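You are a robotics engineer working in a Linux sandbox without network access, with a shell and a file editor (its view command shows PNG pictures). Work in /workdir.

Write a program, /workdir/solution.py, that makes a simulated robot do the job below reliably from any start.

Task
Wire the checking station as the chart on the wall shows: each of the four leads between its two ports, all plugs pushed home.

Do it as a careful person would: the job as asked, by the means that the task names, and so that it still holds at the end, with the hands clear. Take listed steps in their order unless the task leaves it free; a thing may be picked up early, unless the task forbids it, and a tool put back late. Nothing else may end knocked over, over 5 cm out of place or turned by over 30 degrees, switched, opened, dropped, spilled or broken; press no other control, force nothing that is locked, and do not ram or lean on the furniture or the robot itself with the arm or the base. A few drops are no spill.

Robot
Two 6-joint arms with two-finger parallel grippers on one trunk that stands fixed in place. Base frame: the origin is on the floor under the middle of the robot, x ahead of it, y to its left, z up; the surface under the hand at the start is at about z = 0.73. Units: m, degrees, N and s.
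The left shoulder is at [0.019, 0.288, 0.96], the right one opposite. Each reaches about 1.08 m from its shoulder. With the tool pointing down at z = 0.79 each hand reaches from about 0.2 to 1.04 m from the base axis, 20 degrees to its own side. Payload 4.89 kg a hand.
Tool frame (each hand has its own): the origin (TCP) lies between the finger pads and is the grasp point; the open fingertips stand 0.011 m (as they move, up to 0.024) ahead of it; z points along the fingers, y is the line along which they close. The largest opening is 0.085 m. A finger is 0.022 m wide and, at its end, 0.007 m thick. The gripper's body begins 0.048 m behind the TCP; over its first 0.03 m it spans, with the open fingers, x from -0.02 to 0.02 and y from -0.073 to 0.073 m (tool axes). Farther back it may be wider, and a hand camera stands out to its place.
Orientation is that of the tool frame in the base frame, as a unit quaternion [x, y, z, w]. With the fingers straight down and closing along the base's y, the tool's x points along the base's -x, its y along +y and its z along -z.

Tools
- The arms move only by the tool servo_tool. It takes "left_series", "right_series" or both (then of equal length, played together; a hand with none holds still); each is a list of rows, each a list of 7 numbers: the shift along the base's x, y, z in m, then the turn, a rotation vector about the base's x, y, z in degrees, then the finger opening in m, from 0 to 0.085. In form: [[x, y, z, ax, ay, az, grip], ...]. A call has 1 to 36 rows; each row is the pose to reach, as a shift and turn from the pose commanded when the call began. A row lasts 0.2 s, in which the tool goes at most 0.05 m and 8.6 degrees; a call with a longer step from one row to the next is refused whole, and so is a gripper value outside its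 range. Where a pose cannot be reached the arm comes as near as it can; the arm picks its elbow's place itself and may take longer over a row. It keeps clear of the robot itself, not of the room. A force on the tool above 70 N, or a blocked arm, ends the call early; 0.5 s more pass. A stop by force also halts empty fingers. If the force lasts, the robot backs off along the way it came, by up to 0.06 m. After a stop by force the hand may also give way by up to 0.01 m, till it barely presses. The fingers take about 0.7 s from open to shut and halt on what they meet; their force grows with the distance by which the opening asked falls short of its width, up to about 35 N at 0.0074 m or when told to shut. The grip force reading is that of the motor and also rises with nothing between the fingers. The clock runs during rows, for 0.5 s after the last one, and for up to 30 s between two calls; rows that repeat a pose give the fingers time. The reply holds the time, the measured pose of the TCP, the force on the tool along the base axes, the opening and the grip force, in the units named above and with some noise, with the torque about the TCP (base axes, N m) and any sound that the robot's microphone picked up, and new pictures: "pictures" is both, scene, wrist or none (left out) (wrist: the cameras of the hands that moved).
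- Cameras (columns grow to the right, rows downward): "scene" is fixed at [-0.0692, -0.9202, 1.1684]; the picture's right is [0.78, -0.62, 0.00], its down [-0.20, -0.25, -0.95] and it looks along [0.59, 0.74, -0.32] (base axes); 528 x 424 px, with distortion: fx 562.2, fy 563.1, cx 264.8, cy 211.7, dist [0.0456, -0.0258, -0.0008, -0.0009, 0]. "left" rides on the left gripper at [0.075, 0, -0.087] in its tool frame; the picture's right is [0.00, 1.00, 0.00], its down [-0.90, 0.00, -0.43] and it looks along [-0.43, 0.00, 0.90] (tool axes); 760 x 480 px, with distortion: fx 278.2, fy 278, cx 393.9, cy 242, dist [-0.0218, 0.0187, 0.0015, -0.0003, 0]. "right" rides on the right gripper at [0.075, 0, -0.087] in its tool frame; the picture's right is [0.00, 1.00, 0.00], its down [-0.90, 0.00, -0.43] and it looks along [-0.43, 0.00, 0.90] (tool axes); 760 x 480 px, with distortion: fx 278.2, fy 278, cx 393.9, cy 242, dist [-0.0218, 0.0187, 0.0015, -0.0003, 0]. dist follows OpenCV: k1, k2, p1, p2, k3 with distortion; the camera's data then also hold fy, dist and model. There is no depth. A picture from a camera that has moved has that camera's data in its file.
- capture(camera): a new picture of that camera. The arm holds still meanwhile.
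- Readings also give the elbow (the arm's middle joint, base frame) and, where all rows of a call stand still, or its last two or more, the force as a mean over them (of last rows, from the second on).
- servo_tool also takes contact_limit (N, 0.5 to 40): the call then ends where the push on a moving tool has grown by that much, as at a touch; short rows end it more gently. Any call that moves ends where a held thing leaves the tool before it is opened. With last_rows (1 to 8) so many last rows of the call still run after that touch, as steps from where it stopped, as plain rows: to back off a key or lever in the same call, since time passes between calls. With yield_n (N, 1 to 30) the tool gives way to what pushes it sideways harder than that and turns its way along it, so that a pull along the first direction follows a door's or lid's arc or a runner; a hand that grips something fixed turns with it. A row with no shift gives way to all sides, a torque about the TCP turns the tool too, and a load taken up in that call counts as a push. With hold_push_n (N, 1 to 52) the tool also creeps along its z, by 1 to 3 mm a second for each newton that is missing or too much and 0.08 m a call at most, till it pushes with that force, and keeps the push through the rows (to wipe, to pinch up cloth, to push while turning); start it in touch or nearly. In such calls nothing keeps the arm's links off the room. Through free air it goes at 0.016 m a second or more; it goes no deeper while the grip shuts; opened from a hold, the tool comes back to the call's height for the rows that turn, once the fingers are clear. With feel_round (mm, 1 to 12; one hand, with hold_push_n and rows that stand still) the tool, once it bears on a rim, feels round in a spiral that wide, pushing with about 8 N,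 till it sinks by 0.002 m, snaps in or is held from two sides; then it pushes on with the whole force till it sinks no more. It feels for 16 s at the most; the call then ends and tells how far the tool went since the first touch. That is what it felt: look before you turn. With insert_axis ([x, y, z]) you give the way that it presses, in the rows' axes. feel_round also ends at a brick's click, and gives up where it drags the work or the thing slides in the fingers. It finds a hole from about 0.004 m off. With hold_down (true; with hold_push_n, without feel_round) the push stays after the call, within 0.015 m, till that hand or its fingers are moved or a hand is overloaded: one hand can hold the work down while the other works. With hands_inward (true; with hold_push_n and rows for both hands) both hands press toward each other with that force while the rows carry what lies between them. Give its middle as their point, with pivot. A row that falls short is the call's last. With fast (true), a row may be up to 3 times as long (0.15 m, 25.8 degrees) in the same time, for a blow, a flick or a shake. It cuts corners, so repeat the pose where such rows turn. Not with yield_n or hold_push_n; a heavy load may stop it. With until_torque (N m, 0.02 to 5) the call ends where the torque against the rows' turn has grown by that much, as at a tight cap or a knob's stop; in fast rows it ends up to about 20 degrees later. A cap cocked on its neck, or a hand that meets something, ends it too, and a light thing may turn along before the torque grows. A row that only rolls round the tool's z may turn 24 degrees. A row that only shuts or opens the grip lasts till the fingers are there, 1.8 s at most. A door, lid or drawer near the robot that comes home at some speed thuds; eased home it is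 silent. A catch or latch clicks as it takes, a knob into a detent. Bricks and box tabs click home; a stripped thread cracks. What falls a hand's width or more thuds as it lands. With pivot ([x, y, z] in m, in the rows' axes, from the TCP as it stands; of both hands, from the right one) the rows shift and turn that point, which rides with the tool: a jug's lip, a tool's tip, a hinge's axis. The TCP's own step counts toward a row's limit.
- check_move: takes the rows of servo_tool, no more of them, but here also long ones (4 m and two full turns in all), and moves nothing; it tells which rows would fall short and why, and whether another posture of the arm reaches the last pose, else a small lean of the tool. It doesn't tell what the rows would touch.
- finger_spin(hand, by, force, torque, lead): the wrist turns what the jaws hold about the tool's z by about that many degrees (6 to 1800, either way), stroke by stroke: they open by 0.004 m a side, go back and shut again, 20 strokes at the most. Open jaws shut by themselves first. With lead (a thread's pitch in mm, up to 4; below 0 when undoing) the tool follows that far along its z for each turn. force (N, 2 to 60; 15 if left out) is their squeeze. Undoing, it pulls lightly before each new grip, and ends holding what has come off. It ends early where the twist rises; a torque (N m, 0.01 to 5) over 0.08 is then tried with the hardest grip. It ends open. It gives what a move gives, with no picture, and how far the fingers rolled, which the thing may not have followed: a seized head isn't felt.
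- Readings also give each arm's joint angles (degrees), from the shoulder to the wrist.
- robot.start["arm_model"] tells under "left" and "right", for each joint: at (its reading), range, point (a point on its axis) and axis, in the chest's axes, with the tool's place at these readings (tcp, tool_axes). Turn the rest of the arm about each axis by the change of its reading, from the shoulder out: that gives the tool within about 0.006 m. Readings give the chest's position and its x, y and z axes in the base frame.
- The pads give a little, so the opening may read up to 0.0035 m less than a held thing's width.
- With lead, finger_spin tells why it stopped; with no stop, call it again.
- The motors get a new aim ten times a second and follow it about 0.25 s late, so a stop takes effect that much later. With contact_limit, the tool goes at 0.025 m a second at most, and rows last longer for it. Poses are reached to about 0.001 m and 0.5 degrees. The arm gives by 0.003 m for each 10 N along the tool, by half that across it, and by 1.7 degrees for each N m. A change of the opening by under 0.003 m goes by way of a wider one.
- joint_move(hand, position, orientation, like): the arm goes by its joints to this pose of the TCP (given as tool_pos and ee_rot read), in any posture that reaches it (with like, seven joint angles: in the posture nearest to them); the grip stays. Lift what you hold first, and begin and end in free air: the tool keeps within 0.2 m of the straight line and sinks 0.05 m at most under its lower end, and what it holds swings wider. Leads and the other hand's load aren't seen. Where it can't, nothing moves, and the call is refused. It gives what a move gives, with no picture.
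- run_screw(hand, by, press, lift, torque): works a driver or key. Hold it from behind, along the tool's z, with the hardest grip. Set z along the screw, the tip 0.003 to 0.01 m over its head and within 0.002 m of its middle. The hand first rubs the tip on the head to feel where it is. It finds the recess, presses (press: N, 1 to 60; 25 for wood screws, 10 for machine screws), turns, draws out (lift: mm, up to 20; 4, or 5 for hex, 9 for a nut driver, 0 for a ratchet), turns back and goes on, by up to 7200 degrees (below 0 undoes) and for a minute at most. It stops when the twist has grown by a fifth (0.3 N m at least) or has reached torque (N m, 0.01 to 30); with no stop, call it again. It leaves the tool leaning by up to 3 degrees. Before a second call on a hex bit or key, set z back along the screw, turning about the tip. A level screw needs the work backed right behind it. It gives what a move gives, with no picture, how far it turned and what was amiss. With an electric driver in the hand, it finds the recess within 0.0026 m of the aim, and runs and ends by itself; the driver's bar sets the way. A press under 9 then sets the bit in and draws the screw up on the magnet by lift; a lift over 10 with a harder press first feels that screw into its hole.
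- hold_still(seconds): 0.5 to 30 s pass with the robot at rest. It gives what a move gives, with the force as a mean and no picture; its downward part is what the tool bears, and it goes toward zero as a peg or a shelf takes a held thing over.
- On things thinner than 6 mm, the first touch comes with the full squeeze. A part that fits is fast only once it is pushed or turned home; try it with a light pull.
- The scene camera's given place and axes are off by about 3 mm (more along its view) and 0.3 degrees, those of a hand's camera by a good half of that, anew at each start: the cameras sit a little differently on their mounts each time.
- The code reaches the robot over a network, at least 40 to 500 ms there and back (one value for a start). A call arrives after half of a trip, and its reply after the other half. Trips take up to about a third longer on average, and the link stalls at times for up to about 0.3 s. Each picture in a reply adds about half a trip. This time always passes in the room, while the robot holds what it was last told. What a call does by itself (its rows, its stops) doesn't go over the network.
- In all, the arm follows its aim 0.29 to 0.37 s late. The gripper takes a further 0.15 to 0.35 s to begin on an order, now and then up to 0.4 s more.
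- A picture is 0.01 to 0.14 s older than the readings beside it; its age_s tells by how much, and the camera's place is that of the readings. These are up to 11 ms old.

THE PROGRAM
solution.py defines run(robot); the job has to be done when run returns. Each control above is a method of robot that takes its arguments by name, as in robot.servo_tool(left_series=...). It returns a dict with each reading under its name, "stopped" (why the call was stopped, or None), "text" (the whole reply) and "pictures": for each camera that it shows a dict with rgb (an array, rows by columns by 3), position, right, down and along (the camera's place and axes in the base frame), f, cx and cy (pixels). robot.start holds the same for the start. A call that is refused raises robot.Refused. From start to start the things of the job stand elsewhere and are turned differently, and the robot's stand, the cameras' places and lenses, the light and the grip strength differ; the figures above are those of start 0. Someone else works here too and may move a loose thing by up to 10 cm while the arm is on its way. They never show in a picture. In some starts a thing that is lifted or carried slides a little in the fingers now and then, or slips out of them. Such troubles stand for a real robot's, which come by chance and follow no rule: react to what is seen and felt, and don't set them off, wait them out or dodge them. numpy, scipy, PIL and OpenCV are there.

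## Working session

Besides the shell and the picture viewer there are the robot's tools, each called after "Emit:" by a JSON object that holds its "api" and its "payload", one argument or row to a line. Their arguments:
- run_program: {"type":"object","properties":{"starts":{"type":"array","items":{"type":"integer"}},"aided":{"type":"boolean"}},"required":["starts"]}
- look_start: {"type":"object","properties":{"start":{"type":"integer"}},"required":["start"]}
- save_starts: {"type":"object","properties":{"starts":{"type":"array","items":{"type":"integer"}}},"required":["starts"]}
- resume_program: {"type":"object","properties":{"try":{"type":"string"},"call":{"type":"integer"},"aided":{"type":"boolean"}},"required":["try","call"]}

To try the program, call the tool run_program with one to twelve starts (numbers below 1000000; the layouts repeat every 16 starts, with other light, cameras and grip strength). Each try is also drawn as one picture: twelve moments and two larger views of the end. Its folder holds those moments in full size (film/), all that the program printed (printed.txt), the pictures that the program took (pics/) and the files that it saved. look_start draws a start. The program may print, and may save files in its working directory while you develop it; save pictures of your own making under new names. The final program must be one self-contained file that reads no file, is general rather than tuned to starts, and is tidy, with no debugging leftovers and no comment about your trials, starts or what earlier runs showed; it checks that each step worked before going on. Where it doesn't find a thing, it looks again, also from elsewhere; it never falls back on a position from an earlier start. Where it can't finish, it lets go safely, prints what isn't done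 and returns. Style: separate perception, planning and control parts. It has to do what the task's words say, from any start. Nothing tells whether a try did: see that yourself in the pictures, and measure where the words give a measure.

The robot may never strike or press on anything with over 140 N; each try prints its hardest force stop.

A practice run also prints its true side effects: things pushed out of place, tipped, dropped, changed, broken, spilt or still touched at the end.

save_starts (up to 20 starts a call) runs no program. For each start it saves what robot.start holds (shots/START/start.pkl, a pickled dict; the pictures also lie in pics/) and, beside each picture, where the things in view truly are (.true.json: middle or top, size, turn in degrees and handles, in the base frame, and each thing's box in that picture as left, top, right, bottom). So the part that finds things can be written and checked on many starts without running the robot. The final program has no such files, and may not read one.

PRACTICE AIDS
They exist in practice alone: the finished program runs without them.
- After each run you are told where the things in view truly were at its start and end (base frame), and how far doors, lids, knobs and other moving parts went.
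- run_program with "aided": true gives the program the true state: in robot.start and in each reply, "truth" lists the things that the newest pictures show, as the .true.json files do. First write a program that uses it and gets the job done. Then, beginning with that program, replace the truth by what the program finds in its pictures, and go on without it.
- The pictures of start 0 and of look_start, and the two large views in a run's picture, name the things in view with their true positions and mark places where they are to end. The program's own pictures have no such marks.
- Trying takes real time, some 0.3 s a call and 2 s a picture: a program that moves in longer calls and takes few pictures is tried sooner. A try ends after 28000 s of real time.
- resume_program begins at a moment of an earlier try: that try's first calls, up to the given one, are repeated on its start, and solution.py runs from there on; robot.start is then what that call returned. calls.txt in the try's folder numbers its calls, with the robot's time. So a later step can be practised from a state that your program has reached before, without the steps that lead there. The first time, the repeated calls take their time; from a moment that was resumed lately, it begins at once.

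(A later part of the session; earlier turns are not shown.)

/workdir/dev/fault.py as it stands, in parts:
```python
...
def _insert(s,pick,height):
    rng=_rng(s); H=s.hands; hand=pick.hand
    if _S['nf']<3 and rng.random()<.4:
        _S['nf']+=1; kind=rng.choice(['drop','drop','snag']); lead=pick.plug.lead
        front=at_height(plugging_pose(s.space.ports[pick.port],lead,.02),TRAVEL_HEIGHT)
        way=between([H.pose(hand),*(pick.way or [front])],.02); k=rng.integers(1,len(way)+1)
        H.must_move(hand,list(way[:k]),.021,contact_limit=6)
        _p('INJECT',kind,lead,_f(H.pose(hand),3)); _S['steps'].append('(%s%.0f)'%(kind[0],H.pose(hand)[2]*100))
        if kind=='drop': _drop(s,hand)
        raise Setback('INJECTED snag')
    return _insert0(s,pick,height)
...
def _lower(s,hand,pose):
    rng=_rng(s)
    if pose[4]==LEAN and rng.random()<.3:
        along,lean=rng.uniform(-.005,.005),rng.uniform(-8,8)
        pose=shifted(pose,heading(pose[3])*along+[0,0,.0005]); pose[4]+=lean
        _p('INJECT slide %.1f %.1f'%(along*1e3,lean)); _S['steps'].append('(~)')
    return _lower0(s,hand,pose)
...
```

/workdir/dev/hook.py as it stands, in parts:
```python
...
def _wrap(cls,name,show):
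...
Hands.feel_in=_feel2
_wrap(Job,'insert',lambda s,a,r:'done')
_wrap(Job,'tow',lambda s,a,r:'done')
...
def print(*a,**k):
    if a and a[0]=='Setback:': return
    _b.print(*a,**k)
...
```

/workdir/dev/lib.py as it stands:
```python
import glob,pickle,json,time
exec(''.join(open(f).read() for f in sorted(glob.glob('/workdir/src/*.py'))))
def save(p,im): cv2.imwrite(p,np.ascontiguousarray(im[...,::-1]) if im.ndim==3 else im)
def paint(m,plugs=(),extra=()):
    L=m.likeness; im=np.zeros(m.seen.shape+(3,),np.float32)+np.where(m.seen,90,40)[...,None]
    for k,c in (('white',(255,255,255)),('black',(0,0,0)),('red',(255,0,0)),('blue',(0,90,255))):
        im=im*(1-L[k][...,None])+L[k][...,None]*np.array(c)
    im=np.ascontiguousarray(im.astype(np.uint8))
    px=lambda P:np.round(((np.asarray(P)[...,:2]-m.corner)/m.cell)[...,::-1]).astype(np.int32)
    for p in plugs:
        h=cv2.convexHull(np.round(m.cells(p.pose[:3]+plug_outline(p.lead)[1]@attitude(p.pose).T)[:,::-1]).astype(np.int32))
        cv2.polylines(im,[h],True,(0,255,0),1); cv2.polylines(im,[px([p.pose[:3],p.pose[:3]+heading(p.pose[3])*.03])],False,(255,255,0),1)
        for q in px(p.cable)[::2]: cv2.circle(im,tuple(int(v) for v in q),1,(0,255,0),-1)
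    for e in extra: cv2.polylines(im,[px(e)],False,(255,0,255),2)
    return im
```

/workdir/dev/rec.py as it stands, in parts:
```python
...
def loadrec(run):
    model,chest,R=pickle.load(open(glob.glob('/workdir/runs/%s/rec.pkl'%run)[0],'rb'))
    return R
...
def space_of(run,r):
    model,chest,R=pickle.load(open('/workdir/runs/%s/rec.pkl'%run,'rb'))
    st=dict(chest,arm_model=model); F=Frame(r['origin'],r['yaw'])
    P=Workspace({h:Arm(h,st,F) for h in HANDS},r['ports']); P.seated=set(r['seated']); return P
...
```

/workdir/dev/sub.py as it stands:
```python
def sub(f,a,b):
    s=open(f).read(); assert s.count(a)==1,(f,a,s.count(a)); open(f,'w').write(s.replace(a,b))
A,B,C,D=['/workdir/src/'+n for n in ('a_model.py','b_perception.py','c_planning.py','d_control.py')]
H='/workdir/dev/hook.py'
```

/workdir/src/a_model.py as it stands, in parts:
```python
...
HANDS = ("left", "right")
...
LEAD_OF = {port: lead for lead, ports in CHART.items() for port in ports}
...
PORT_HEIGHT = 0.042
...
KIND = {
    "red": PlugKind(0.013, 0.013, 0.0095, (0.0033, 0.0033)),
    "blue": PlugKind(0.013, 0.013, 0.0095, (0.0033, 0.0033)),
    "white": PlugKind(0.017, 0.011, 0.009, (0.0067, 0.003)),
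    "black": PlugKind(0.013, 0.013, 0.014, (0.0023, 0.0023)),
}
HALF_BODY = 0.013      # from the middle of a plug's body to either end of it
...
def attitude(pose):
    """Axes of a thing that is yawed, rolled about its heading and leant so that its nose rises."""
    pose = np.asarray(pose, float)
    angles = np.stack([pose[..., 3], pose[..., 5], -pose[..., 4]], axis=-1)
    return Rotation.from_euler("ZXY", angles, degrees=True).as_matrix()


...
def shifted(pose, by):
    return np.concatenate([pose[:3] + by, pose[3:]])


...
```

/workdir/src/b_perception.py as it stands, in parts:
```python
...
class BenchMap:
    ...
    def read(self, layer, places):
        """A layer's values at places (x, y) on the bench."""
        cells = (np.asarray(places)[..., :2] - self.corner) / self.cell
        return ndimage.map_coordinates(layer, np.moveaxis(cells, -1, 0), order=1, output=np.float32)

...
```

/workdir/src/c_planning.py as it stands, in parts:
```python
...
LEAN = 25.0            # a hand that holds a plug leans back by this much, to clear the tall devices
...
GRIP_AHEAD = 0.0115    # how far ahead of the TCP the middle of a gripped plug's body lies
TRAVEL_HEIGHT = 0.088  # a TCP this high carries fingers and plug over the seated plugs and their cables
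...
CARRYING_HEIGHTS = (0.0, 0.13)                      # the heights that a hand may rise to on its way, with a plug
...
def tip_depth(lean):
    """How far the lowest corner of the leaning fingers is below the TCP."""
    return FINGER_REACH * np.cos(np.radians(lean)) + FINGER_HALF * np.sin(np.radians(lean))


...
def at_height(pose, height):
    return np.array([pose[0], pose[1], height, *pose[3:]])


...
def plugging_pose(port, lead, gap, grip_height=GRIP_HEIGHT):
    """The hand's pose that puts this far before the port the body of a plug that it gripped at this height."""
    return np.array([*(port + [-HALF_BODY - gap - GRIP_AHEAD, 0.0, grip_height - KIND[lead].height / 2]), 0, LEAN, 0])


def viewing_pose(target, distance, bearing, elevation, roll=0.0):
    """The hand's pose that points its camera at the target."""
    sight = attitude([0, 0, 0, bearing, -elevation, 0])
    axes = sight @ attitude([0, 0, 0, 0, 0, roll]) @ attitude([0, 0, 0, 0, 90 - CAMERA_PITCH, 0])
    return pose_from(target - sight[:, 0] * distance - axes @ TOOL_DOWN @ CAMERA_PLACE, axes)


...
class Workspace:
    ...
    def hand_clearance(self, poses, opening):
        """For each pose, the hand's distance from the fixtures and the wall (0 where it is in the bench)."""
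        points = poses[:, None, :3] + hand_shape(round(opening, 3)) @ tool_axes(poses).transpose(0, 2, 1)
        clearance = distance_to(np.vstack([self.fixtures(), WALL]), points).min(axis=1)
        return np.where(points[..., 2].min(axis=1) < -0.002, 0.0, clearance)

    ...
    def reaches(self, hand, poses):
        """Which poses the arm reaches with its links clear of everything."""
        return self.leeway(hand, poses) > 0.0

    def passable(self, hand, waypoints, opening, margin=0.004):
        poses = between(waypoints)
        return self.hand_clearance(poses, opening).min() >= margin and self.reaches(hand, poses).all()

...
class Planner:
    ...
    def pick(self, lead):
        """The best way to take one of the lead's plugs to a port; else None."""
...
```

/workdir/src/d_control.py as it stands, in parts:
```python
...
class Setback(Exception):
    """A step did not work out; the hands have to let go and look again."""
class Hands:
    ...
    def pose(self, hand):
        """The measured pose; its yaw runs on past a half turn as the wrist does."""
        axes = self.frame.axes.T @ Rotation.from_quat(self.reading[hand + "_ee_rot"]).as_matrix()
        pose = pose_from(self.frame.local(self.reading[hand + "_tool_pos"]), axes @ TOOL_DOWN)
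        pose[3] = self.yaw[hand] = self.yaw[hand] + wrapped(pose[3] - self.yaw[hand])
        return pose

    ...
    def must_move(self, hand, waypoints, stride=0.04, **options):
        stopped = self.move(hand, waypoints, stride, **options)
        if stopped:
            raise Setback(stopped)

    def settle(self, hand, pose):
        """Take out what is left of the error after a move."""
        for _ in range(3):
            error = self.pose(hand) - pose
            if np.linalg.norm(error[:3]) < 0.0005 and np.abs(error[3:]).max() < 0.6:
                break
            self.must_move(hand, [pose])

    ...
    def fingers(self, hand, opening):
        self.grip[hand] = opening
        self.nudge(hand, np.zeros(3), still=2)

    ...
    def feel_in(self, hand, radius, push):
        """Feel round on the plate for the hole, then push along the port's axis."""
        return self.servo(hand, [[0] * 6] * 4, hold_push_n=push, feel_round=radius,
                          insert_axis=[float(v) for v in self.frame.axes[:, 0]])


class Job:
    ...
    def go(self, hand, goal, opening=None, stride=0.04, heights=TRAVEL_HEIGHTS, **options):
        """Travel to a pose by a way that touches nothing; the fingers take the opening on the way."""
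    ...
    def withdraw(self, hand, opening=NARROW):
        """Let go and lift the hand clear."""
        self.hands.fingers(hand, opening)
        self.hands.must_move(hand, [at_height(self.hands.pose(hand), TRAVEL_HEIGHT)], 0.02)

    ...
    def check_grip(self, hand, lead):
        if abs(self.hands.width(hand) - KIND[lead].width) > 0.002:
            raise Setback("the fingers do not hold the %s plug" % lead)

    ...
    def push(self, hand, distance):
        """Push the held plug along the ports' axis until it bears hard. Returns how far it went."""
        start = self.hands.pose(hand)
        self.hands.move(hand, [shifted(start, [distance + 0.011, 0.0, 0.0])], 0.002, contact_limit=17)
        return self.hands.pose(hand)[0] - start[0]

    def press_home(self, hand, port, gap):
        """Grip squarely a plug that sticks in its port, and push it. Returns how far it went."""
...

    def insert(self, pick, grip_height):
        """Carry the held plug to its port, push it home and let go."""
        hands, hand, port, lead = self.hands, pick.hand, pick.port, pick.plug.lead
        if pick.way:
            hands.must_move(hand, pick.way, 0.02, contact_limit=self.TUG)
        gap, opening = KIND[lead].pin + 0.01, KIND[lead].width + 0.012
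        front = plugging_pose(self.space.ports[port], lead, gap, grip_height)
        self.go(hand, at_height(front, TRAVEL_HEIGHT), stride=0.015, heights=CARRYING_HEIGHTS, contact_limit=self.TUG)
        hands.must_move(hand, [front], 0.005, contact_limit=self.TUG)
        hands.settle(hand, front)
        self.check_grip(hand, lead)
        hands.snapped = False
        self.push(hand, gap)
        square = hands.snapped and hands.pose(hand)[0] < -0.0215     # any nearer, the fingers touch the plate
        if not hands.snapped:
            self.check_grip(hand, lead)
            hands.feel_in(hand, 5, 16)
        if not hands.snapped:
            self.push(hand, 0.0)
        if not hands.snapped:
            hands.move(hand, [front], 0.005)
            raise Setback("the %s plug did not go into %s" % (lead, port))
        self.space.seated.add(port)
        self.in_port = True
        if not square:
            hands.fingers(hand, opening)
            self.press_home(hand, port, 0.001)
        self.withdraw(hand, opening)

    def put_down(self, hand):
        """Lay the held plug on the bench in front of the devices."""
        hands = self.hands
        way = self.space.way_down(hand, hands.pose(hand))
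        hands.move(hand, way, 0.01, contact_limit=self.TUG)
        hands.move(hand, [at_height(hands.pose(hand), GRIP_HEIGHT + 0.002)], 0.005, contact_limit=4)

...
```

Emit:
{"api": "run_program", "payload": {
  "starts": [160,162,164,165,168,169,171,173],
  "aided": true
}}

```text
start 160: the program ran to its end; ended at 1563 s after 563 calls; force stops 0; side effects: none; picture: runs/024_start160/film.png
truly, at the start (base frame, m): red lead middle [0.505, 0.103, 0.733]; red lead plug middle [0.474, 0.276, 0.736], turned 11.0 degrees; red lead plug middle [0.544, -0.068, 0.736], turned -169.0 degrees; blue lead middle [0.525, 0.013, 0.734]; blue lead plug middle [0.522, 0.188, 0.736], turned 7.0 degrees; blue lead plug middle [0.531, -0.163, 0.736], turned -178.0 degrees; white lead middle [0.422, -0.347, 0.732]; white lead plug middle [0.394, -0.174, 0.735], turned 11.0 degrees; white lead plug middle [0.459, -0.519, 0.735], turned -169.0 degrees; black lead middle [0.383, -0.245, 0.734]; black lead plug middle [0.423, -0.072, 0.736], turned -14.0 degrees; black lead plug middle [0.334, -0.417, 0.736], turned 166.0 degrees
truly, at the end (base frame, m): red lead middle [0.452, 0.108, 0.751]; red lead plug middle [0.541, 0.059, 0.772], turned -90.0 degrees; red lead plug middle [0.541, 0.16, 0.772], turned -90.0 degrees; blue lead middle [0.451, -0.077, 0.752]; blue lead plug middle [0.54, 0.005, 0.773], turned -90.0 degrees; blue lead plug middle [0.541, -0.16, 0.772], turned -90.0 degrees; white lead middle [0.468, -0.16, 0.758]; white lead plug middle [0.541, -0.271, 0.772], turned -90.0 degrees; white lead plug middle [0.54, -0.049, 0.772], turned -89.0 degrees; black lead middle [0.457, -0.393, 0.75]; black lead plug middle [0.543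, -0.43, 0.772], turned 83.0 degrees; black lead plug middle [0.543, -0.328, 0.772], turned -90.0 degrees
All four leads are plugged in and checked.
L(s34)TL(s24)LP(~)L(~)PL(~)PLf!L(d29)LPf!TTP(~)f!TP?f!P?f!P?f!T?P?(~)f!P?f!P?(~)fh 241MB

start 162: the program ran to its end; ended at 805 s after 299 calls; force stops 0; side effects: none; picture: runs/024_start162/film.png
truly, at the start (base frame, m): red lead middle [0.66, 0.259, 0.734]; red lead plug middle [0.647, 0.433, 0.736], turned 7.0 degrees; red lead plug middle [0.686, 0.085, 0.736], turned -170.0 degrees; blue lead middle [0.622, 0.213, 0.733]; blue lead plug middle [0.695, 0.362, 0.736], turned -14.0 degrees; blue lead plug middle [0.576, 0.051, 0.736], turned 172.0 degrees; white lead middle [0.647, -0.232, 0.732]; white lead plug middle [0.648, -0.056, 0.735], turned 1.0 degrees; white lead plug middle [0.653, -0.407, 0.735], turned -179.0 degrees; black lead middle [0.5, -0.215, 0.733]; black lead plug middle [0.487, -0.037, 0.736], turned 6.0 degrees; black lead plug middle [0.522, -0.391, 0.736], turned -174.0 degrees
truly, at the end (base frame, m): red lead middle [0.602, 0.208, 0.75]; red lead plug middle [0.691, 0.159, 0.772], turned -90.0 degrees; red lead plug middle [0.691, 0.26, 0.772], turned -90.0 degrees; blue lead middle [0.61, 0.023, 0.748]; blue lead plug middle [0.691, -0.06, 0.772], turned -90.0 degrees; blue lead plug middle [0.691, 0.105, 0.772], turned -90.0 degrees; white lead middle [0.612, -0.06, 0.752]; white lead plug middle [0.69, 0.051, 0.772], turned -90.0 degrees; white lead plug middle [0.69, -0.172, 0.772], turned -90.0 degrees; black lead middle [0.603, -0.277, 0.75]; black lead plug middle [0.693, -0.33, 0.772], turned -90.0 degrees; black lead plug middle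 [0.693, -0.228, 0.772], turned -90.0 degrees
All four leads are plugged in and checked.
LP(s9)P(s9)P(d9)PLPTL(~)fhP(~)LP 194MB

start 164: the program ran to its end; ended at 1110 s after 399 calls; force stops 0; side effects: none; picture: runs/024_start164/film.png
truly, at the start (base frame, m): red lead middle [0.637, 0.32, 0.733]; red lead plug middle [0.678, 0.492, 0.736], turned -15.0 degrees; red lead plug middle [0.609, 0.146, 0.736], turned 169.0 degrees; blue lead middle [0.447, 0.126, 0.733]; blue lead plug middle [0.461, 0.301, 0.736], turned -3.0 degrees; blue lead plug middle [0.441, -0.05, 0.736], turned 177.0 degrees; white lead middle [0.554, -0.21, 0.732]; white lead plug middle [0.562, -0.035, 0.735], turned -1.0 degrees; white lead plug middle [0.554, -0.386, 0.735], turned 179.0 degrees; black lead middle [0.622, -0.287, 0.733]; black lead plug middle [0.593, -0.112, 0.736], turned 11.0 degrees; black lead plug middle [0.659, -0.461, 0.736], turned -169.0 degrees
truly, at the end (base frame, m): red lead middle [0.551, 0.208, 0.753]; red lead plug middle [0.641, 0.159, 0.772], turned -90.0 degrees; red lead plug middle [0.64, 0.26, 0.773], turned -90.0 degrees; blue lead middle [0.55, 0.023, 0.75]; blue lead plug middle [0.641, 0.105, 0.772], turned -90.0 degrees; blue lead plug middle [0.641, -0.06, 0.771], turned -90.0 degrees; white lead middle [0.562, -0.06, 0.752]; white lead plug middle [0.64, 0.051, 0.773], turned -90.0 degrees; white lead plug middle [0.641, -0.172, 0.772], turned -90.0 degrees; black lead middle [0.564, -0.279, 0.753]; black lead plug middle [0.643, -0.33, 0.772], turned -90.0 degrees; black lead plug middle [0.643, -0.228, 0.772], turned -90.0 degrees
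All four leads are plugged in and checked.
TL(~)fhP(d9)P(d9)Pf!TP(~)f!TP?(s9)P?(~)fhL(~)fhPLP(~)fhTLP(~) 214MB

start 165: the program ran to its end; ended at 3965 s after 1131 calls; force stops 0; side effects: none; picture: runs/024_start165/film.png
truly, at the start (base frame, m): red lead middle [0.493, 0.254, 0.733]; red lead plug middle [0.47, 0.428, 0.736], turned 9.0 degrees; red lead plug middle [0.523, 0.081, 0.736], turned -171.0 degrees; blue lead middle [0.35, 0.195, 0.733]; blue lead plug middle [0.341, 0.37, 0.736], turned 4.0 degrees; blue lead plug middle [0.367, 0.02, 0.736], turned -176.0 degrees; white lead middle [0.47, -0.175, 0.733]; white lead plug middle [0.504, -0.001, 0.735], turned -7.0 degrees; white lead plug middle [0.459, -0.349, 0.735], turned 173.0 degrees; black lead middle [0.521, -0.275, 0.733]; black lead plug middle [0.499, -0.097, 0.736], turned 11.0 degrees; black lead plug middle [0.566, -0.447, 0.736], turned -169.0 degrees
truly, at the end (base frame, m): red lead middle [0.452, 0.211, 0.751]; red lead plug middle [0.541, 0.159, 0.772], turned -90.0 degrees; red lead plug middle [0.541, 0.26, 0.772], turned -90.0 degrees; blue lead middle [0.454, 0.019, 0.755]; blue lead plug middle [0.541, 0.105, 0.772], turned -5.0 degrees; blue lead plug middle [0.541, -0.06, 0.772], turned 11.0 degrees; white lead middle [0.462, -0.056, 0.752]; white lead plug middle [0.54, 0.051, 0.772], turned -90.0 degrees; white lead plug middle [0.54, -0.172, 0.772], turned -90.0 degrees; black lead middle [0.354, -0.33, 0.734]; black lead plug middle [0.347, -0.501, 0.736], turned -162.0 degrees; black lead plug middle [0.459, -0.223, 0.739], turned -82.0 degrees
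Not done: no plug in count button OUT, piece counter BUTTON
LP(~)fhL(d42)TL!L!T!L!L!TTL?!L?P?(~)L(~)(d44)L(~)fhPL(d44)Lf!Lf!Lf!Lf!Lf!Lf!Lf!Lf!Lf!Lf!Lf!Lf!Lf!Lf!L(~)f!Lf!Lf!Lf!Lf!L(~)f!Lf!Lf!Lf!L(~)f!L(~)f!Lf!Lf! 276MB

start 168: the program ran to its end; ended at 806 s after 285 calls; force stops 0; side effects: none; picture: runs/024_start168/film.png
truly, at the start (base frame, m): red lead middle [0.569, 0.245, 0.733]; red lead plug middle [0.61, 0.416, 0.736], turned -12.0 degrees; red lead plug middle [0.536, 0.072, 0.736], turned 168.0 degrees; blue lead middle [0.507, 0.322, 0.733]; blue lead plug middle [0.549, 0.492, 0.736], turned -12.0 degrees; blue lead plug middle [0.473, 0.149, 0.736], turned 168.0 degrees; white lead middle [0.475, -0.207, 0.732]; white lead plug middle [0.491, -0.038, 0.735], turned -8.0 degrees; white lead plug middle [0.479, -0.375, 0.735], turned 173.0 degrees; black lead middle [0.482, -0.208, 0.734]; black lead plug middle [0.553, -0.043, 0.736], turned -20.0 degrees; black lead plug middle [0.41, -0.373, 0.736], turned 155.0 degrees
truly, at the end (base frame, m): red lead middle [0.502, 0.21, 0.751]; red lead plug middle [0.59, 0.159, 0.773], turned -90.0 degrees; red lead plug middle [0.591, 0.26, 0.772], turned -90.0 degrees; blue lead middle [0.501, 0.023, 0.752]; blue lead plug middle [0.591, 0.105, 0.772], turned -90.0 degrees; blue lead plug middle [0.59, -0.06, 0.773], turned -90.0 degrees; white lead middle [0.512, -0.06, 0.751]; white lead plug middle [0.59, 0.051, 0.772], turned -90.0 degrees; white lead plug middle [0.59, -0.171, 0.773], turned -91.0 degrees; black lead middle [0.504, -0.275, 0.75]; black lead plug middle [0.593, -0.33, 0.772], turned -90.0 degrees; black lead plug middle [0.593, -0.228, 0.772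], turned -90.0 degrees
All four leads are plugged in and checked.
TLP(~)LP(~)L(d27)L(d35)L(d44)LPLP(~) 192MB

start 169: the program ran to its end; ended at 780 s after 278 calls; force stops 0; side effects: none; picture: runs/024_start169/film.png
truly, at the start (base frame, m): red lead middle [0.615, 0.276, 0.733]; red lead plug middle [0.612, 0.452, 0.736], turned 3.0 degrees; red lead plug middle [0.627, 0.1, 0.736], turned -178.0 degrees; blue lead middle [0.508, 0.192, 0.733]; blue lead plug middle [0.539, 0.365, 0.736], turned -9.0 degrees; blue lead plug middle [0.486, 0.017, 0.736], turned 171.0 degrees; white lead middle [0.567, -0.125, 0.732]; white lead plug middle [0.554, 0.05, 0.735], turned 5.0 degrees; white lead plug middle [0.587, -0.299, 0.735], turned -175.0 degrees; black lead middle [0.622, -0.154, 0.733]; black lead plug middle [0.627, 0.023, 0.736], turned 0.0 degrees; black lead plug middle [0.626, -0.332, 0.736], turned 180.0 degrees
truly, at the end (base frame, m): red lead middle [0.595, 0.259, 0.75]; red lead plug middle [0.69, 0.31, 0.773], turned -90.0 degrees; red lead plug middle [0.691, 0.209, 0.772], turned -90.0 degrees; blue lead middle [0.601, 0.073, 0.751]; blue lead plug middle [0.691, 0.155, 0.772], turned -90.0 degrees; blue lead plug middle [0.691, -0.01, 0.772], turned -90.0 degrees; white lead middle [0.611, -0.01, 0.752]; white lead plug middle [0.69, 0.101, 0.772], turned -90.0 degrees; white lead plug middle [0.69, -0.122, 0.772], turned -90.0 degrees; black lead middle [0.603, -0.228, 0.75]; black lead plug middle [0.693, -0.28, 0.772], turned -90.0 degrees; black lead plug middle [0.693, -0.178, 0.772], turned -90.0 degrees
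All four leads are plugged in and checked.
L(d12)L(d17)LP(~)fhLPLPL(d27)LP 194MB

start 171: the program ran to its end; ended at 4624 s after 1224 calls; force stops 0; side effects: none; picture: runs/024_start171/film.png
truly, at the start (base frame, m): red lead middle [0.547, 0.265, 0.733]; red lead plug middle [0.598, 0.433, 0.736], turned -13.0 degrees; red lead plug middle [0.52, 0.091, 0.736], turned 167.0 degrees; blue lead middle [0.506, 0.17, 0.733]; blue lead plug middle [0.525, 0.346, 0.736], turned 0.0 degrees; blue lead plug middle [0.523, -0.005, 0.736], turned 180.0 degrees; white lead middle [0.429, -0.286, 0.732]; white lead plug middle [0.439, -0.111, 0.735], turned -2.0 degrees; white lead plug middle [0.427, -0.461, 0.735], turned 178.0 degrees; black lead middle [0.511, -0.297, 0.733]; black lead plug middle [0.521, -0.12, 0.736], turned -2.0 degrees; black lead plug middle [0.509, -0.475, 0.736], turned 178.0 degrees
truly, at the end (base frame, m): red lead middle [0.448, 0.164, 0.752]; red lead plug middle [0.541, 0.109, 0.772], turned -90.0 degrees; red lead plug middle [0.541, 0.21, 0.772], turned -90.0 degrees; blue lead middle [0.45, -0.032, 0.751]; blue lead plug middle [0.541, 0.055, 0.772], turned -90.0 degrees; blue lead plug middle [0.541, -0.11, 0.772], turned -90.0 degrees; white lead middle [0.463, -0.11, 0.752]; white lead plug middle [0.54, 0.001, 0.773], turned -90.0 degrees; white lead plug middle [0.541, -0.222, 0.772], turned -90.0 degrees; black lead middle [0.395, -0.385, 0.737]; black lead plug middle [0.359, -0.554, 0.74], turned 153.0 degrees; black lead plug middle [0.456, -0.252, 0.74], turned -64.0 degrees
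Not done: no plug in count button OUT, piece counter BUTTON
TTL(d44)L(s42)L(d30)L(~)f!L(~)f!L(~)fhP(~)fhLPTLPLf!L(~)f!Lf!Lf!Lf!Lf!L(~)f!L(~)f!Lf!L(~)f!Lf!L(~)f!Lf!Lf!Lf!L(~)f!L(~)f!Lf!Lf!Lf!L(~)f!Lf!Lf!Lf!Lf!Lf!L(~)f!Lf!Lf!Lf!Lf! 267MB

start 173: the program ran to its end; ended at 1099 s after 364 calls; force stops 0; side effects: none; picture: runs/024_start173/film.png
truly, at the start (base frame, m): red lead middle [0.532, 0.174, 0.733]; red lead plug middle [0.496, 0.346, 0.736], turned 13.0 degrees; red lead plug middle [0.576, 0.003, 0.736], turned -167.0 degrees; blue lead middle [0.468, 0.258, 0.733]; blue lead plug middle [0.442, 0.432, 0.736], turned 10.0 degrees; blue lead plug middle [0.503, 0.086, 0.736], turned -170.0 degrees; white lead middle [0.48, -0.224, 0.732]; white lead plug middle [0.484, -0.048, 0.735], turned 0.0 degrees; white lead plug middle [0.484, -0.399, 0.735], turned 180.0 degrees; black lead middle [0.419, -0.123, 0.733]; black lead plug middle [0.417, 0.055, 0.736], turned 2.0 degrees; black lead plug middle [0.429, -0.301, 0.736], turned -178.0 degrees
truly, at the end (base frame, m): red lead middle [0.502, 0.259, 0.751]; red lead plug middle [0.591, 0.209, 0.772], turned -90.0 degrees; red lead plug middle [0.591, 0.31, 0.772], turned -90.0 degrees; blue lead middle [0.509, 0.073, 0.749]; blue lead plug middle [0.591, -0.01, 0.772], turned -90.0 degrees; blue lead plug middle [0.591, 0.155, 0.772], turned -90.0 degrees; white lead middle [0.519, -0.01, 0.754]; white lead plug middle [0.59, -0.122, 0.772], turned -90.0 degrees; white lead plug middle [0.59, 0.101, 0.772], turned -90.0 degrees; black lead middle [0.496, -0.228, 0.752]; black lead plug middle [0.593, -0.28, 0.772], turned 90.0 degrees; black lead plug middle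 [0.593, -0.178, 0.772], turned 90.0 degrees
All four leads are plugged in and checked.
LPLP(~)LP(~)(s9)PL(d42)L(d44)L(~)f!L(~)f!L(~)P(~)f!P!P(~)fh 212MB
```

```bash
cd /workdir && for r in 171 165 160; do echo == $r; grep -n 'next_step\|SETB\|truth\|INJECT\|look_closely (' runs/024_start$r/log.txt | grep -A6 'black(' | cut -c1-125 | sed -n 1,32p; done
```

```text
== 171
82:next_step (0.2s) LICK right black(-0.075,-0.067,290 q0.69 n84) -> count button OUT open 0.025 cost 0 [-0.11, 0.21, -90.0] 
86:      truth black ahead 13.0 side 2.6 above -69.5 yaw -2 tilt 90 [0.73, 0.743]
87:look_closely (0.1s) black(-0.074,-0.067,290 q0.69 n84)
96:INJECT snag black [-0.109, 0.212, 0.423, -89.717, 24.926, -0.026]
108:next_step (0.3s) LICK right black(-0.107,-0.097,273 q0.61 n84) -> count button OUT open 0.025 cost 0 [-0.11, 0.21, -90.0]
112:      truth black ahead 11.6 side -3.8 above -66.6 yaw -2 tilt 84 [0.728, 0.747]
113:look_closely (0.1s) black(-0.108,-0.098,270 q0.61 n84)
122:INJECT drop black [-0.108, 0.089, 0.296, -89.929, 25.163, -0.229]
131:next_step (0.1s) LICK right black(-0.097,0.250,102 q0.62 n84) -> piece counter BUTTON open 0.025 cost 0 [-0.13, -0.11, 85
135:      truth black ahead 16.3 side -1.7 above -69.0 yaw 2 tilt 90 [0.73, 0.743]
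136:look_closely (0.1s) black(-0.097,0.249,102 q0.62 n84)
138:INJECT slide 2.6 4.3
153:      truth black ahead 10.4 side 0.2 above -22.5 yaw 0 tilt 86 [0.763, 0.779]
158:SETBACK in insert the black plug did not go into piece counter BUTTON
168:next_step (0.1s) LICK right white(-0.200,0.265,58 q0.65 n84) -> piece counter POWER open 0.029 cost 0 [-0.18, 0.36, -70.0
172:      truth white ahead 11.1 side -3.2 above -68.6 yaw 2 tilt 84 [0.729, 0.745]
173:look_closely (0.0s) white(-0.200,0.265,60 q0.65 n84)
--
416:next_step (0.1s) LICK right black(-0.119,-0.150,273 q0.53 n84) -> piece counter BUTTON open 0.025 cost 0 [-0.16, -0.1, 75
420:      truth black ahead 13.0 side 0.1 above -69.1 yaw -3 tilt 84 [0.729, 0.747]
421:look_closely (0.1s) black(-0.119,-0.151,272 q0.53 n84)
438:      truth black ahead 13.8 side 0.2 above -20.5 yaw 0 tilt 84 [0.764, 0.783]
443:SETBACK in insert the black plug did not go into piece counter BUTTON
453:next_step (0.2s) LICK right black(-0.095,0.107,10 q0.76 n84) -> piece counter BUTTON open 0.025 cost 0 [-0.16, -0.1, 75.0
457:      truth black ahead 9.6 side 1.6 above -67.1 yaw -0 tilt 80 [0.728, 0.75]
458:look_closely (0.1s) black(-0.095,0.107,12 q0.76 n84)
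460:INJECT slide -2.9 -7.2
475:      truth black ahead 18.4 side 0.2 above -16.7 yaw 1 tilt 87 [0.769, 0.784]
480:SETBACK in insert the black plug did not go into piece counter BUTTON
490:next_step (0.1s) LICK right black(-0.092,0.106,10 q0.76 n84) -> piece counter BUTTON open 0.025 cost 0 [-0.16, -0.1, 75.0
494:      truth black ahead 13.7 side 1.3 above -68.3 yaw 1 tilt 80 [0.727, 0.75]
495:look_closely (0.1s) black(-0.092,0.107,11 q0.76 n84)
== 165
454:next_step (0.1s) LICK right black(-0.031,-0.127,324 q0.76 n84) -> piece counter BUTTON open 0.025 cost 0 [-0.16, -0.1, 75
458:      truth black ahead 14.4 side -0.7 above -69.0 yaw 1 tilt 90 [0.73, 0.743]
459:look_closely (0.1s) black(-0.031,-0.127,327 q0.76 n84)
468:INJECT drop black [-0.144, -0.016, 0.441, 26.249, 24.847, -0.244]
477:next_step (0.2s) LICK right black(-0.032,-0.215,27 q0.79 n84) -> piece counter BUTTON open 0.025 cost 0 [-0.16, -0.1, 75.
481:      truth black ahead 13.1 side -3.0 above -68.8 yaw -5 tilt 85 [0.729, 0.747]
482:look_closely (0.1s) black(-0.031,-0.216,24 q0.79 n84)
496:      truth black ahead 12.1 side -0.2 above -20.3 yaw -0 tilt 84 [0.764, 0.782]
501:SETBACK in insert the black plug did not go into piece counter BUTTON
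511:next_step (0.1s) LICK right black(-0.098,0.106,8 q0.80 n84) -> piece counter BUTTON open 0.025 cost 0 [-0.16, -0.1, 75.0]
515:      truth black ahead 15.2 side 1.4 above -69.4 yaw 1 tilt 81 [0.728, 0.749]
516:look_closely (0.1s) black(-0.098,0.107,10 q0.80 n84)
532:      truth black ahead 11.1 side -0.4 above -18.3 yaw -0 tilt 80 [0.764, 0.785]
537:SETBACK in insert the black plug did not go into piece counter BUTTON
547:next_step (0.2s) LICK right black(-0.097,0.105,6 q0.76 n84) -> piece counter BUTTON open 0.025 cost 0 [-0.16, -0.1, 75.0]
551:      truth black ahead 12.6 side 1.5 above -66.9 yaw -0 tilt 79 [0.727, 0.75]
552:look_closely (0.1s) black(-0.096,0.105,6 q0.76 n84)
568:      truth black ahead 11.6 side 0.4 above -18.2 yaw 0 tilt 80 [0.764, 0.786]
573:SETBACK in insert the black plug did not go into piece counter BUTTON
583:next_step (0.1s) LICK right black(-0.098,0.106,6 q0.78 n84) -> piece counter BUTTON open 0.025 cost 0 [-0.16, -0.1, 75.0]
587:      truth black ahead 11.3 side -0.7 above -67.3 yaw 1 tilt 79 [0.727, 0.75]
588:look_closely (0.1s) black(-0.096,0.106,7 q0.78 n84)
602:      truth black ahead 12.1 side -0.2 above -19.4 yaw 0 tilt 79 [0.763, 0.786]
607:SETBACK in insert the black plug did not go into piece counter BUTTON
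617:next_step (0.1s) LICK right black(-0.095,0.106,7 q0.78 n84) -> piece counter BUTTON open 0.025 cost 0 [-0.16, -0.1, 75.0]
621:      truth black ahead 13.1 side 1.2 above -68.6 yaw -0 tilt 78 [0.727, 0.75]
622:look_closely (0.1s) black(-0.094,0.107,8 q0.78 n84)
638:      truth black ahead 10.7 side 0.4 above -18.8 yaw -0 tilt 78 [0.763, 0.786]
643:SETBACK in insert the black plug did not go into piece counter BUTTON
653:next_step (0.1s) LICK right black(-0.098,0.107,8 q0.79 n84) -> piece counter BUTTON open 0.025 cost 0 [-0.16, -0.1, 75.0]
657:      truth black ahead 10.6 side 0.7 above -66.5 yaw 0 tilt 78 [0.727, 0.751]
658:look_closely (0.2s) black(-0.096,0.107,8 q0.79 n84)
== 160
27:next_step (0.2s) LICK right black(-0.132,0.356,78 q0.67 n84) -> piece counter BUTTON open 0.025 cost 0 [-0.18, -0.1, 70.0]
31:      truth black ahead 10.8 side 5.5 above -66.1 yaw -2 tilt 90 [0.73, 0.743]
32:look_closely (0.2s) black(-0.132,0.355,78 q0.67 n84)
41:INJECT snag black [-0.164, -0.05, 0.341, 70.51, 25.293, -0.076]
53:next_step (0.3s) T left blue [-0.042, 0.407, -27.497, 12.0] -> [-0.162, 0.457, -27.497]
69:next_step (0.1s) LICK right blue(-0.069,0.352,312 q0.76 n84) -> thread vacuum POWER open 0.025 cost 0 [-0.16, 0.47, -75.0]
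73:      truth blue  ahead 13.9 side 0.6 above -72.4 yaw -1 tilt 90 [0.73, 0.743]
74:look_closely (0.1s) blue(-0.068,0.350,311 q0.76 n84)
82:INJECT snag blue [-0.094, 0.44, 0.238, -48.388, 25.119, -0.136]
--
275:next_step (0.2s) LICK right black(-0.175,0.211,82 q0.59 n84) -> piece counter BUTTON open 0.025 cost 0 [-0.16, -0.1, 75.0
279:      truth black ahead 14.7 side -1.1 above -66.6 yaw -2 tilt 84 [0.729, 0.747]
280:look_closely (0.1s) black(-0.175,0.210,82 q0.59 n84)
296:      truth black ahead 11.2 side 0.6 above -22.9 yaw 0 tilt 84 [0.764, 0.782]
301:SETBACK in insert the black plug did not go into piece counter BUTTON
311:next_step (0.4s) LICK right black(-0.094,0.104,18 q0.69 n84) -> piece counter BUTTON open 0.025 cost 0 [-0.16, -0.1, 75.0
315:      truth black ahead 10.9 side -0.5 above -62.7 yaw 0 tilt 83 [0.728, 0.747]
316:look_closely (0.1s) black(-0.095,0.104,19 q0.69 n84)
326:INJECT drop black [-0.133, 0.017, 0.295, 75.124, 24.918, 0.186]
335:next_step (0.1s) LICK right black(-0.162,-0.130,253 q0.74 n84) -> piece counter BUTTON open 0.025 cost 0 [-0.16, -0.1, 75
339:      truth black ahead 17.7 side 0.3 above -69.9 yaw -0 tilt 90 [0.73, 0.743]
340:look_closely (0.1s) black(-0.161,-0.131,252 q0.74 n84)
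357:      truth black ahead 14.5 side -0.4 above -21.1 yaw -0 tilt 90 [0.765, 0.779]
367:next_step (0.1s) PICK right black(-0.188,-0.127,278 q0.81 n81) -> count button OUT open 0.025 cost 0  over []
371:      truth black ahead 11.9 side -1.3 above -66.1 yaw -0 tilt 83 [0.728, 0.748]
372:look_closely (0.2s) black(-0.189,-0.129,278 q0.81 n81)
385:      truth black ahead 12.6 side 0.3 above -21.5 yaw 0 tilt 83 [0.765, 0.784]
390:SETBACK in insert the black plug did not go into count button OUT
400:next_step (0.4s) T right black [-0.2, 0.024, 64.5, 0.0] -> [-0.2, 0.154, 68.971]
416:next_step (0.2s) T right black [-0.233, 0.146, 38.36, 0.0] -> [-0.19, 0.188, 42.878]
431:next_step (0.1s) PICK right black(-0.228,0.081,278 q0.73 n82) -> count button OUT open 0.025 cost 0  over []
435:      truth black ahead 13.4 side 0.3 above -68.2 yaw -1 tilt 85 [0.729, 0.746]
```

```bash
cd /workdir && sed -n 493,502p runs/024_start165/log.txt | cut -c1-330; sed -n 382,391p runs/024_start160/log.txt | cut -c1-330; sed -n 529,538p runs/024_start165/log.txt | cut -c1-330; echo; python3 - <<'EOF'
import glob,re,collections
C=collections.defaultdict(list)
for f in glob.glob('/workdir/runs/01[5-8]_*/log.txt'):
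    L=open(f).read().split('\n')
    for i,l in enumerate(L):
        if ' look ' in l and '_push2' in l and 'truth' in L[i+1]:
            m=re.search(r'truth (\w+).*tilt (\d+)',L[i+1]); C[m[1]].append(int(m[2]))
for k,v in C.items(): print(k,sorted(collections.Counter(v).items()))
EOF
cat dev/held.py
```

```text
   #388 t1252 r [-0.0493, 0.1016, 0.0645] [0.0, 24.7, 0.1] F[0.0, 0.1, 0.9] w0.0130 {'contact_limit': 6.0}  
   #389 t1254 r [-0.0484, 0.1023, 0.0635] [0.0, 24.7, 0.1] F[0.1, -0.0, 0.4] w0.0131   
   #390 look 87 right _push2
      truth black ahead 12.1 side -0.2 above -20.3 yaw -0 tilt 84 [0.764, 0.782]
   #391 t1257 r [-0.0356, 0.1018, 0.0644] [0.1, 25.3, -0.2] F[0.9, -1.1, 3.9] w0.0131 {'contact_limit': 17} stopped in row 11 (right hand): the force on the tool changed by as much as was asked; the commanded pose now  
   #392 t1262 r [-0.0284, 0.1011, 0.067] [0.6, 20.6, 0.5] F[-8.0, 0.0, 3.4] w0.0131 {'hold_push_n': 16, 'feel_round': 5} stopped in row 4 (right hand): it sank and bears again, or is held from two sides; the commanded pose is now t ['the right tool went since the first touch: [0.0055, -0.0006, 0.0027]']
   #393 t1264 r [-0.0282, 0.1012, 0.0672] [0.6, 20.2, 0.2] F[-2.5, 0.9, -1.4] w0.0131 {'contact_limit': 17} stopped in row 6 (right hand): the force on the tool changed by as much as was asked; the commanded pose now l 
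   #394 t1266 r [-0.0479, 0.1016, 0.0633] [0.1, 25.2, 0.4] F[0.2, -0.3, 0.2] w0.0131   
SETBACK in insert the black plug did not go into piece counter BUTTON
   #395 t1270 r [-0.1105, 0.1033, 0.0639] [0.1, 25.2, 0.4] F[-0.3, -0.7, -0.1] w0.0131 {'contact_limit': 6.0}  
   #296 t920 r [-0.0482, 0.0006, 0.065] [0.2, 25.1, -0.3] F[-0.3, -0.6, 0.6] w0.0128   
   #297 t922 r [-0.0485, -0.0004, 0.0657] [-0.3, 25.0, -0.3] F[-0.1, 0.2, -0.6] w0.0128   
   #298 look 55 right _push2
      truth black ahead 12.6 side 0.3 above -21.5 yaw 0 tilt 83 [0.765, 0.784]
   #299 t926 r [-0.0295, -0.0001, 0.0661] [-0.2, 25.5, 0.1] F[-0.2, 0.8, 2.1] w0.0128 {'contact_limit': 17} stopped in row 14 (right hand): the force on the tool changed by as much as was asked; the commanded pose now  
   #300 t938 r [-0.0265, -0.0001, 0.0695] [-1.3, 19.6, 1.6] F[-8.8, 0.1, 0.7] w0.0128 {'hold_push_n': 16, 'feel_round': 5} stopped in row 4 (right hand): it sank and bears again, or is held from two sides; the commanded pose is now t ['the right tool went since the first touch: [0.0026, -0.0003, 0.0029]']
   #301 t940 r [-0.0265, -0.0001, 0.0695] [-1.3, 19.4, 1.6] F[-2.4, 0.0, 1.2] w0.0128 {'contact_limit': 17} stopped in row 4 (right hand): the force on the tool changed by as much as was asked; the commanded pose now l 
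   #302 t942 r [-0.0484, -0.0, 0.065] [0.0, 24.8, -0.0] F[0.3, -0.2, -0.7] w0.0128   
SETBACK in insert the black plug did not go into count button OUT
   #303 t946 r [-0.1085, 0.0005, 0.0656] [0.0, 24.8, -0.0] F[-0.0, -0.6, 0.2] w0.0128 {'contact_limit': 6.0}  
   #417 t1355 r [-0.0484, 0.1026, 0.0625] [0.0, 25.0, -0.0] F[-0.1, 0.2, 0.3] w0.0127   
   #418 t1356 r [-0.0484, 0.1015, 0.0635] [0.0, 25.0, -0.0] F[0.5, 0.3, 0.6] w0.0127   
   #419 look 91 right _push2
      truth black ahead 11.1 side -0.4 above -18.3 yaw -0 tilt 80 [0.764, 0.785]
   #420 t1360 r [-0.0354, 0.1019, 0.0648] [0.2, 25.3, 0.2] F[0.8, 0.5, 2.5] w0.0127 {'contact_limit': 17} stopped in row 12 (right hand): the force on the tool changed by as much as was asked; the commanded pose now  
   #421 t1365 r [-0.0285, 0.1024, 0.0667] [-0.2, 21.3, -0.3] F[-8.8, -0.4, 2.2] w0.0127 {'hold_push_n': 16, 'feel_round': 5} stopped in row 4 (right hand): it sank and bears again, or is held from two sides; the commanded pose is now t ['the right tool went since the first touch: [0.005, 0.0003, 0.0021]']
   #422 t1367 r [-0.0285, 0.1024, 0.0668] [-0.2, 21.2, -0.3] F[-1.7, -0.2, -2.3] w0.0127 {'contact_limit': 17} stopped in row 5 (right hand): the force on the tool changed by as much as was asked; the commanded pose now l 
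   #423 t1370 r [-0.0481, 0.1018, 0.0628] [-0.0, 25.0, 0.2] F[0.4, -0.4, -0.8] w0.0127   
SETBACK in insert the black plug did not go into piece counter BUTTON
   #424 t1373 r [-0.1092, 0.1016, 0.0631] [-0.0, 25.0, 0.2] F[0.1, -0.2, -0.2] w0.0127 {'contact_limit': 6.0}  

red [(88, 1), (89, 7), (90, 27), (91, 5), (92, 1), (93, 2), (94, 2), (95, 1)]
white [(89, 6), (90, 28), (91, 4), (92, 2), (94, 2), (95, 1), (96, 1), (97, 1), (100, 1)]
black [(89, 3), (90, 34), (91, 2), (92, 4), (93, 1), (94, 2)]
blue [(82, 1), (87, 1), (89, 4), (90, 33), (91, 5), (92, 1), (93, 1), (94, 1), (95, 1), (97, 1), (99, 1)]
import sys,re,glob,numpy as np
rows=[]
for f in sorted(sum((glob.glob('/workdir/runs/%s/log.txt'%a) for a in sys.argv[1:]),[])):
    L=open(f).read().split('\n'); kind=''
    for i,l in enumerate(L):
        if l.startswith('next_step'): kind=l.split()[2][0]
        if '_push2' in l and 'truth' in L[i+1]:
            m=re.search(r'truth (\w+).*? ahead (\S+) side (\S+) above (\S+) yaw (\S+) tilt (\S+)',L[i+1]); rows.append((f[14:-8],l.split()[0],kind,m[1],*map(float,m.groups()[1:])))
for k in 'LP':
    for w in (0,1):
        a=np.array([r[4:] for r in rows if r[2]==k and (r[3]=='white')==w]); print(k,'white' if w else 'round',len(a),'mean',a.mean(0).round(1),'sd',a.std(0).round(1))
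for r in rows:
    if abs(r[4]-11.5)>2.2 or abs(r[6]+(22.3 if r[3]=='white' else 21.4))>1.5 or abs(r[8]-90)>4 or abs(r[5])>1: print(r)
```

```bash
cd /workdir && cat > /tmp/e.py <<'EOF'
exec(open('/workdir/dev/sub.py').read())
sub(C,'''def viewing_pose(''','''def levelling(pose, droop):
    """The plugging pose changed to suit a plug that was gripped as it lay with its nose down by this angle."""
    middle = np.array([GRIP_AHEAD, 0.0, PORT_HEIGHT - pose[2]])
    raised = np.array([0.0, 0.0, 0.7 * HALF_BODY * np.sin(np.radians(abs(droop)))])
    return shifted(pose + [0, 0, 0, 0, droop, 0], middle - attitude([0, 0, 0, 0, droop, 0]) @ (middle + raised))


def viewing_pose(''')
s=open(D).read()
a=s.index('    def insert(self, pick, grip_height):'); b=s.index('    def put_down(')
s=s[:a]+'''    def offer(self, hand, lead, front, gap):
        """Push the held plug in from this pose before its port. Returns "home", "in" (maybe not fully) or None."""
        hands = self.hands
        hands.must_move(hand, [front], 0.005, contact_limit=self.TUG)
        hands.settle(hand, front)
        self.check_grip(hand, lead)
        hands.snapped = False
        if self.push(hand, gap) > gap + 0.003:      # so far that the fingers may bear on the plate
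            return "in"
        if hands.snapped:
            return "home"
        self.check_grip(hand, lead)
        hands.feel_in(hand, 5, 16)
        if not hands.snapped:
            self.push(hand, 0.0)
        return "in" if hands.snapped else None

    def insert(self, pick, grip_height):
        """Carry the held plug to its port, push it home and let go.

        A plug that is tilted in the fingers misses the hole or binds in it, and is offered at other angles.
        """
        hands, hand, port, lead = self.hands, pick.hand, pick.port, pick.plug.lead
        if pick.way:
            hands.must_move(hand, pick.way, 0.02, contact_limit=self.TUG)
        gap, opening = KIND[lead].pin + 0.01, KIND[lead].width + 0.012
        front = plugging_pose(self.space.ports[port], lead, gap, grip_height)
        self.go(hand, at_height(front, TRAVEL_HEIGHT), stride=0.015, heights=CARRYING_HEIGHTS, contact_limit=self.TUG)
        result = self.offer(hand, lead, front, gap)
        square, way = result == "home", 1.0 if hands.pose(hand)[2] > front[2] + 0.001 else -1.0
        for tilted in (levelling(front, way * droop) for droop in (7.0, 13.0, -7.0, -13.0)):
            if not result and self.space.passable(hand, [tilted, shifted(tilted, [gap, 0, 0])], KIND[lead].width, 0.001):
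                self.back_out(hand, front[0])
                result = self.offer(hand, lead, tilted, gap)
        if not result:
            self.back_out(hand, front[0])
            raise Setback("the %s plug did not go into %s" % (lead, port))
        self.space.seated.add(port)
        self.in_port = True
        if not square:
            hands.fingers(hand, opening)
            self.press_home(hand, port, 0.001)
        self.withdraw(hand, opening)

    def back_out(self, hand, x):
        self.hands.must_move(hand, [np.array([x, *self.hands.pose(hand)[1:]])], 0.005)

'''+s[b:]
open(D,'w').write(s)
sub(H,'''_wrap(Job,'insert',''','''_wrap(Job,'offer',lambda s,a,r:_S['steps'].append('' if a[2][4]==LEAN else '<%d>'%(a[2][4]-LEAN)) or 'lean %d %s'%(a[2][4],r))
_wrap(Job,'insert',''')
s=open('/workdir/dev/fault.py').read()
s=s.replace("rng.random()<.4","rng.random()<_PDROP").replace("rng.random()<.3","rng.random()<_PSLIDE").replace("rng.uniform(-.005,.005),rng.uniform(-8,8)","rng.uniform(-.006,.006),rng.uniform(-_ANG,_ANG)").replace("'(~)'","'(~%d)'%lean").replace("[0,0,.0005]","[0,0,.0005+tip_depth(LEAN+lean)-tip_depth(LEAN)]")
open('/workdir/dev/fault.py','w').write(s)
EOF
python3 /tmp/e.py; cat > /tmp/l.py <<'EOF'
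exec(open('/workdir/dev/rec.py').read())
for run in ('018_start97','018_start110'):
    R=loadrec(run); S=space_of(run,[r for r in R if r['ports']][-1])
    for port,pl in S.ports.items():
        S.seated=set(S.ports)-{port}; lead=LEAD_OF[port]; gap=KIND[lead].pin+.01; f=plugging_pose(pl,lead,gap); s=''
        for d in (-13,-7,0,7,13):
            t=levelling(f,d); h=shifted(t,[gap,0,0]); s+='  %d: %.1f %s'%(d,S.hand_clearance(h[None],KIND[lead].width)[0]*1e3,''.join(x[0] for x in HANDS if S.reaches(x,np.array([t,h])).all()))
        print('%-22s'%port,s)
print(np.round([levelling(f,d) for d in (-13,0,13)],4))
EOF
export OMP_NUM_THREADS=1; python3 /tmp/l.py
```

```text
count button OUT         -13: 4.1 r  -7: 4.1 r  0: 4.4 r  7: 4.8   13: 5.1 
piece counter BUTTON     -13: 4.1 lr  -7: 4.1 lr  0: 4.4 lr  7: 4.8 r  13: 5.1 
piece counter POWER      -13: 3.9 lr  -7: 3.9 lr  0: 4.4 lr  7: 5.0 lr  13: 5.3 r
thread vacuum POWER      -13: 0.0 lr  -7: 0.0 lr  0: 4.4 lr  7: 4.8 lr  13: 5.1 lr
power unit COUNTER       -13: 3.9 lr  -7: 3.9 lr  0: 4.4 lr  7: 5.0 lr  13: 5.3 lr
power unit VACUUM        -13: 4.1 lr  -7: 4.1 lr  0: 4.4 lr  7: 4.8 lr  13: 5.1 lr
power unit LIGHT         -13: 4.1 lr  -7: 4.1 lr  0: 4.4 lr  7: 4.8 lr  13: 5.1 lr
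light panel POWER        -13: 4.1 lr  -7: 4.1 lr  0: 4.4 lr  7: 4.8 lr  13: 5.1 lr
count button OUT         -13: 4.1 lr  -7: 4.1 lr  0: 4.4 lr  7: 4.8 lr  13: 5.1 lr
piece counter BUTTON     -13: 4.1 lr  -7: 4.1 lr  0: 4.4 lr  7: 4.8 lr  13: 5.1 lr
piece counter POWER      -13: 3.9 lr  -7: 3.9 lr  0: 4.4 lr  7: 5.0 lr  13: 5.3 lr
thread vacuum POWER      -13: 0.0 lr  -7: 0.0 lr  0: 4.4 lr  7: 4.8 lr  13: 5.1 lr
power unit COUNTER       -13: 3.9 lr  -7: 3.9 lr  0: 4.4 lr  7: 5.0 lr  13: 5.3 lr
power unit VACUUM        -13: 4.1 lr  -7: 4.1 lr  0: 4.4 lr  7: 4.8 lr  13: 5.1 lr
power unit LIGHT         -13: 4.1 lr  -7: 4.1 lr  0: 4.4 lr  7: 4.8 lr  13: 5.1 lr
light panel POWER        -13: 4.1 lr  -7: 4.1 lr  0: 4.4 lr  7: 4.8 lr  13: 5.1 lr
[[-0.0394  0.5899  0.0634  0.     12.      0.    ]
 [-0.044   0.5899  0.0634  0.     25.      0.    ]
 [-0.0481  0.5899  0.0583  0.     38.      0.    ]]
```

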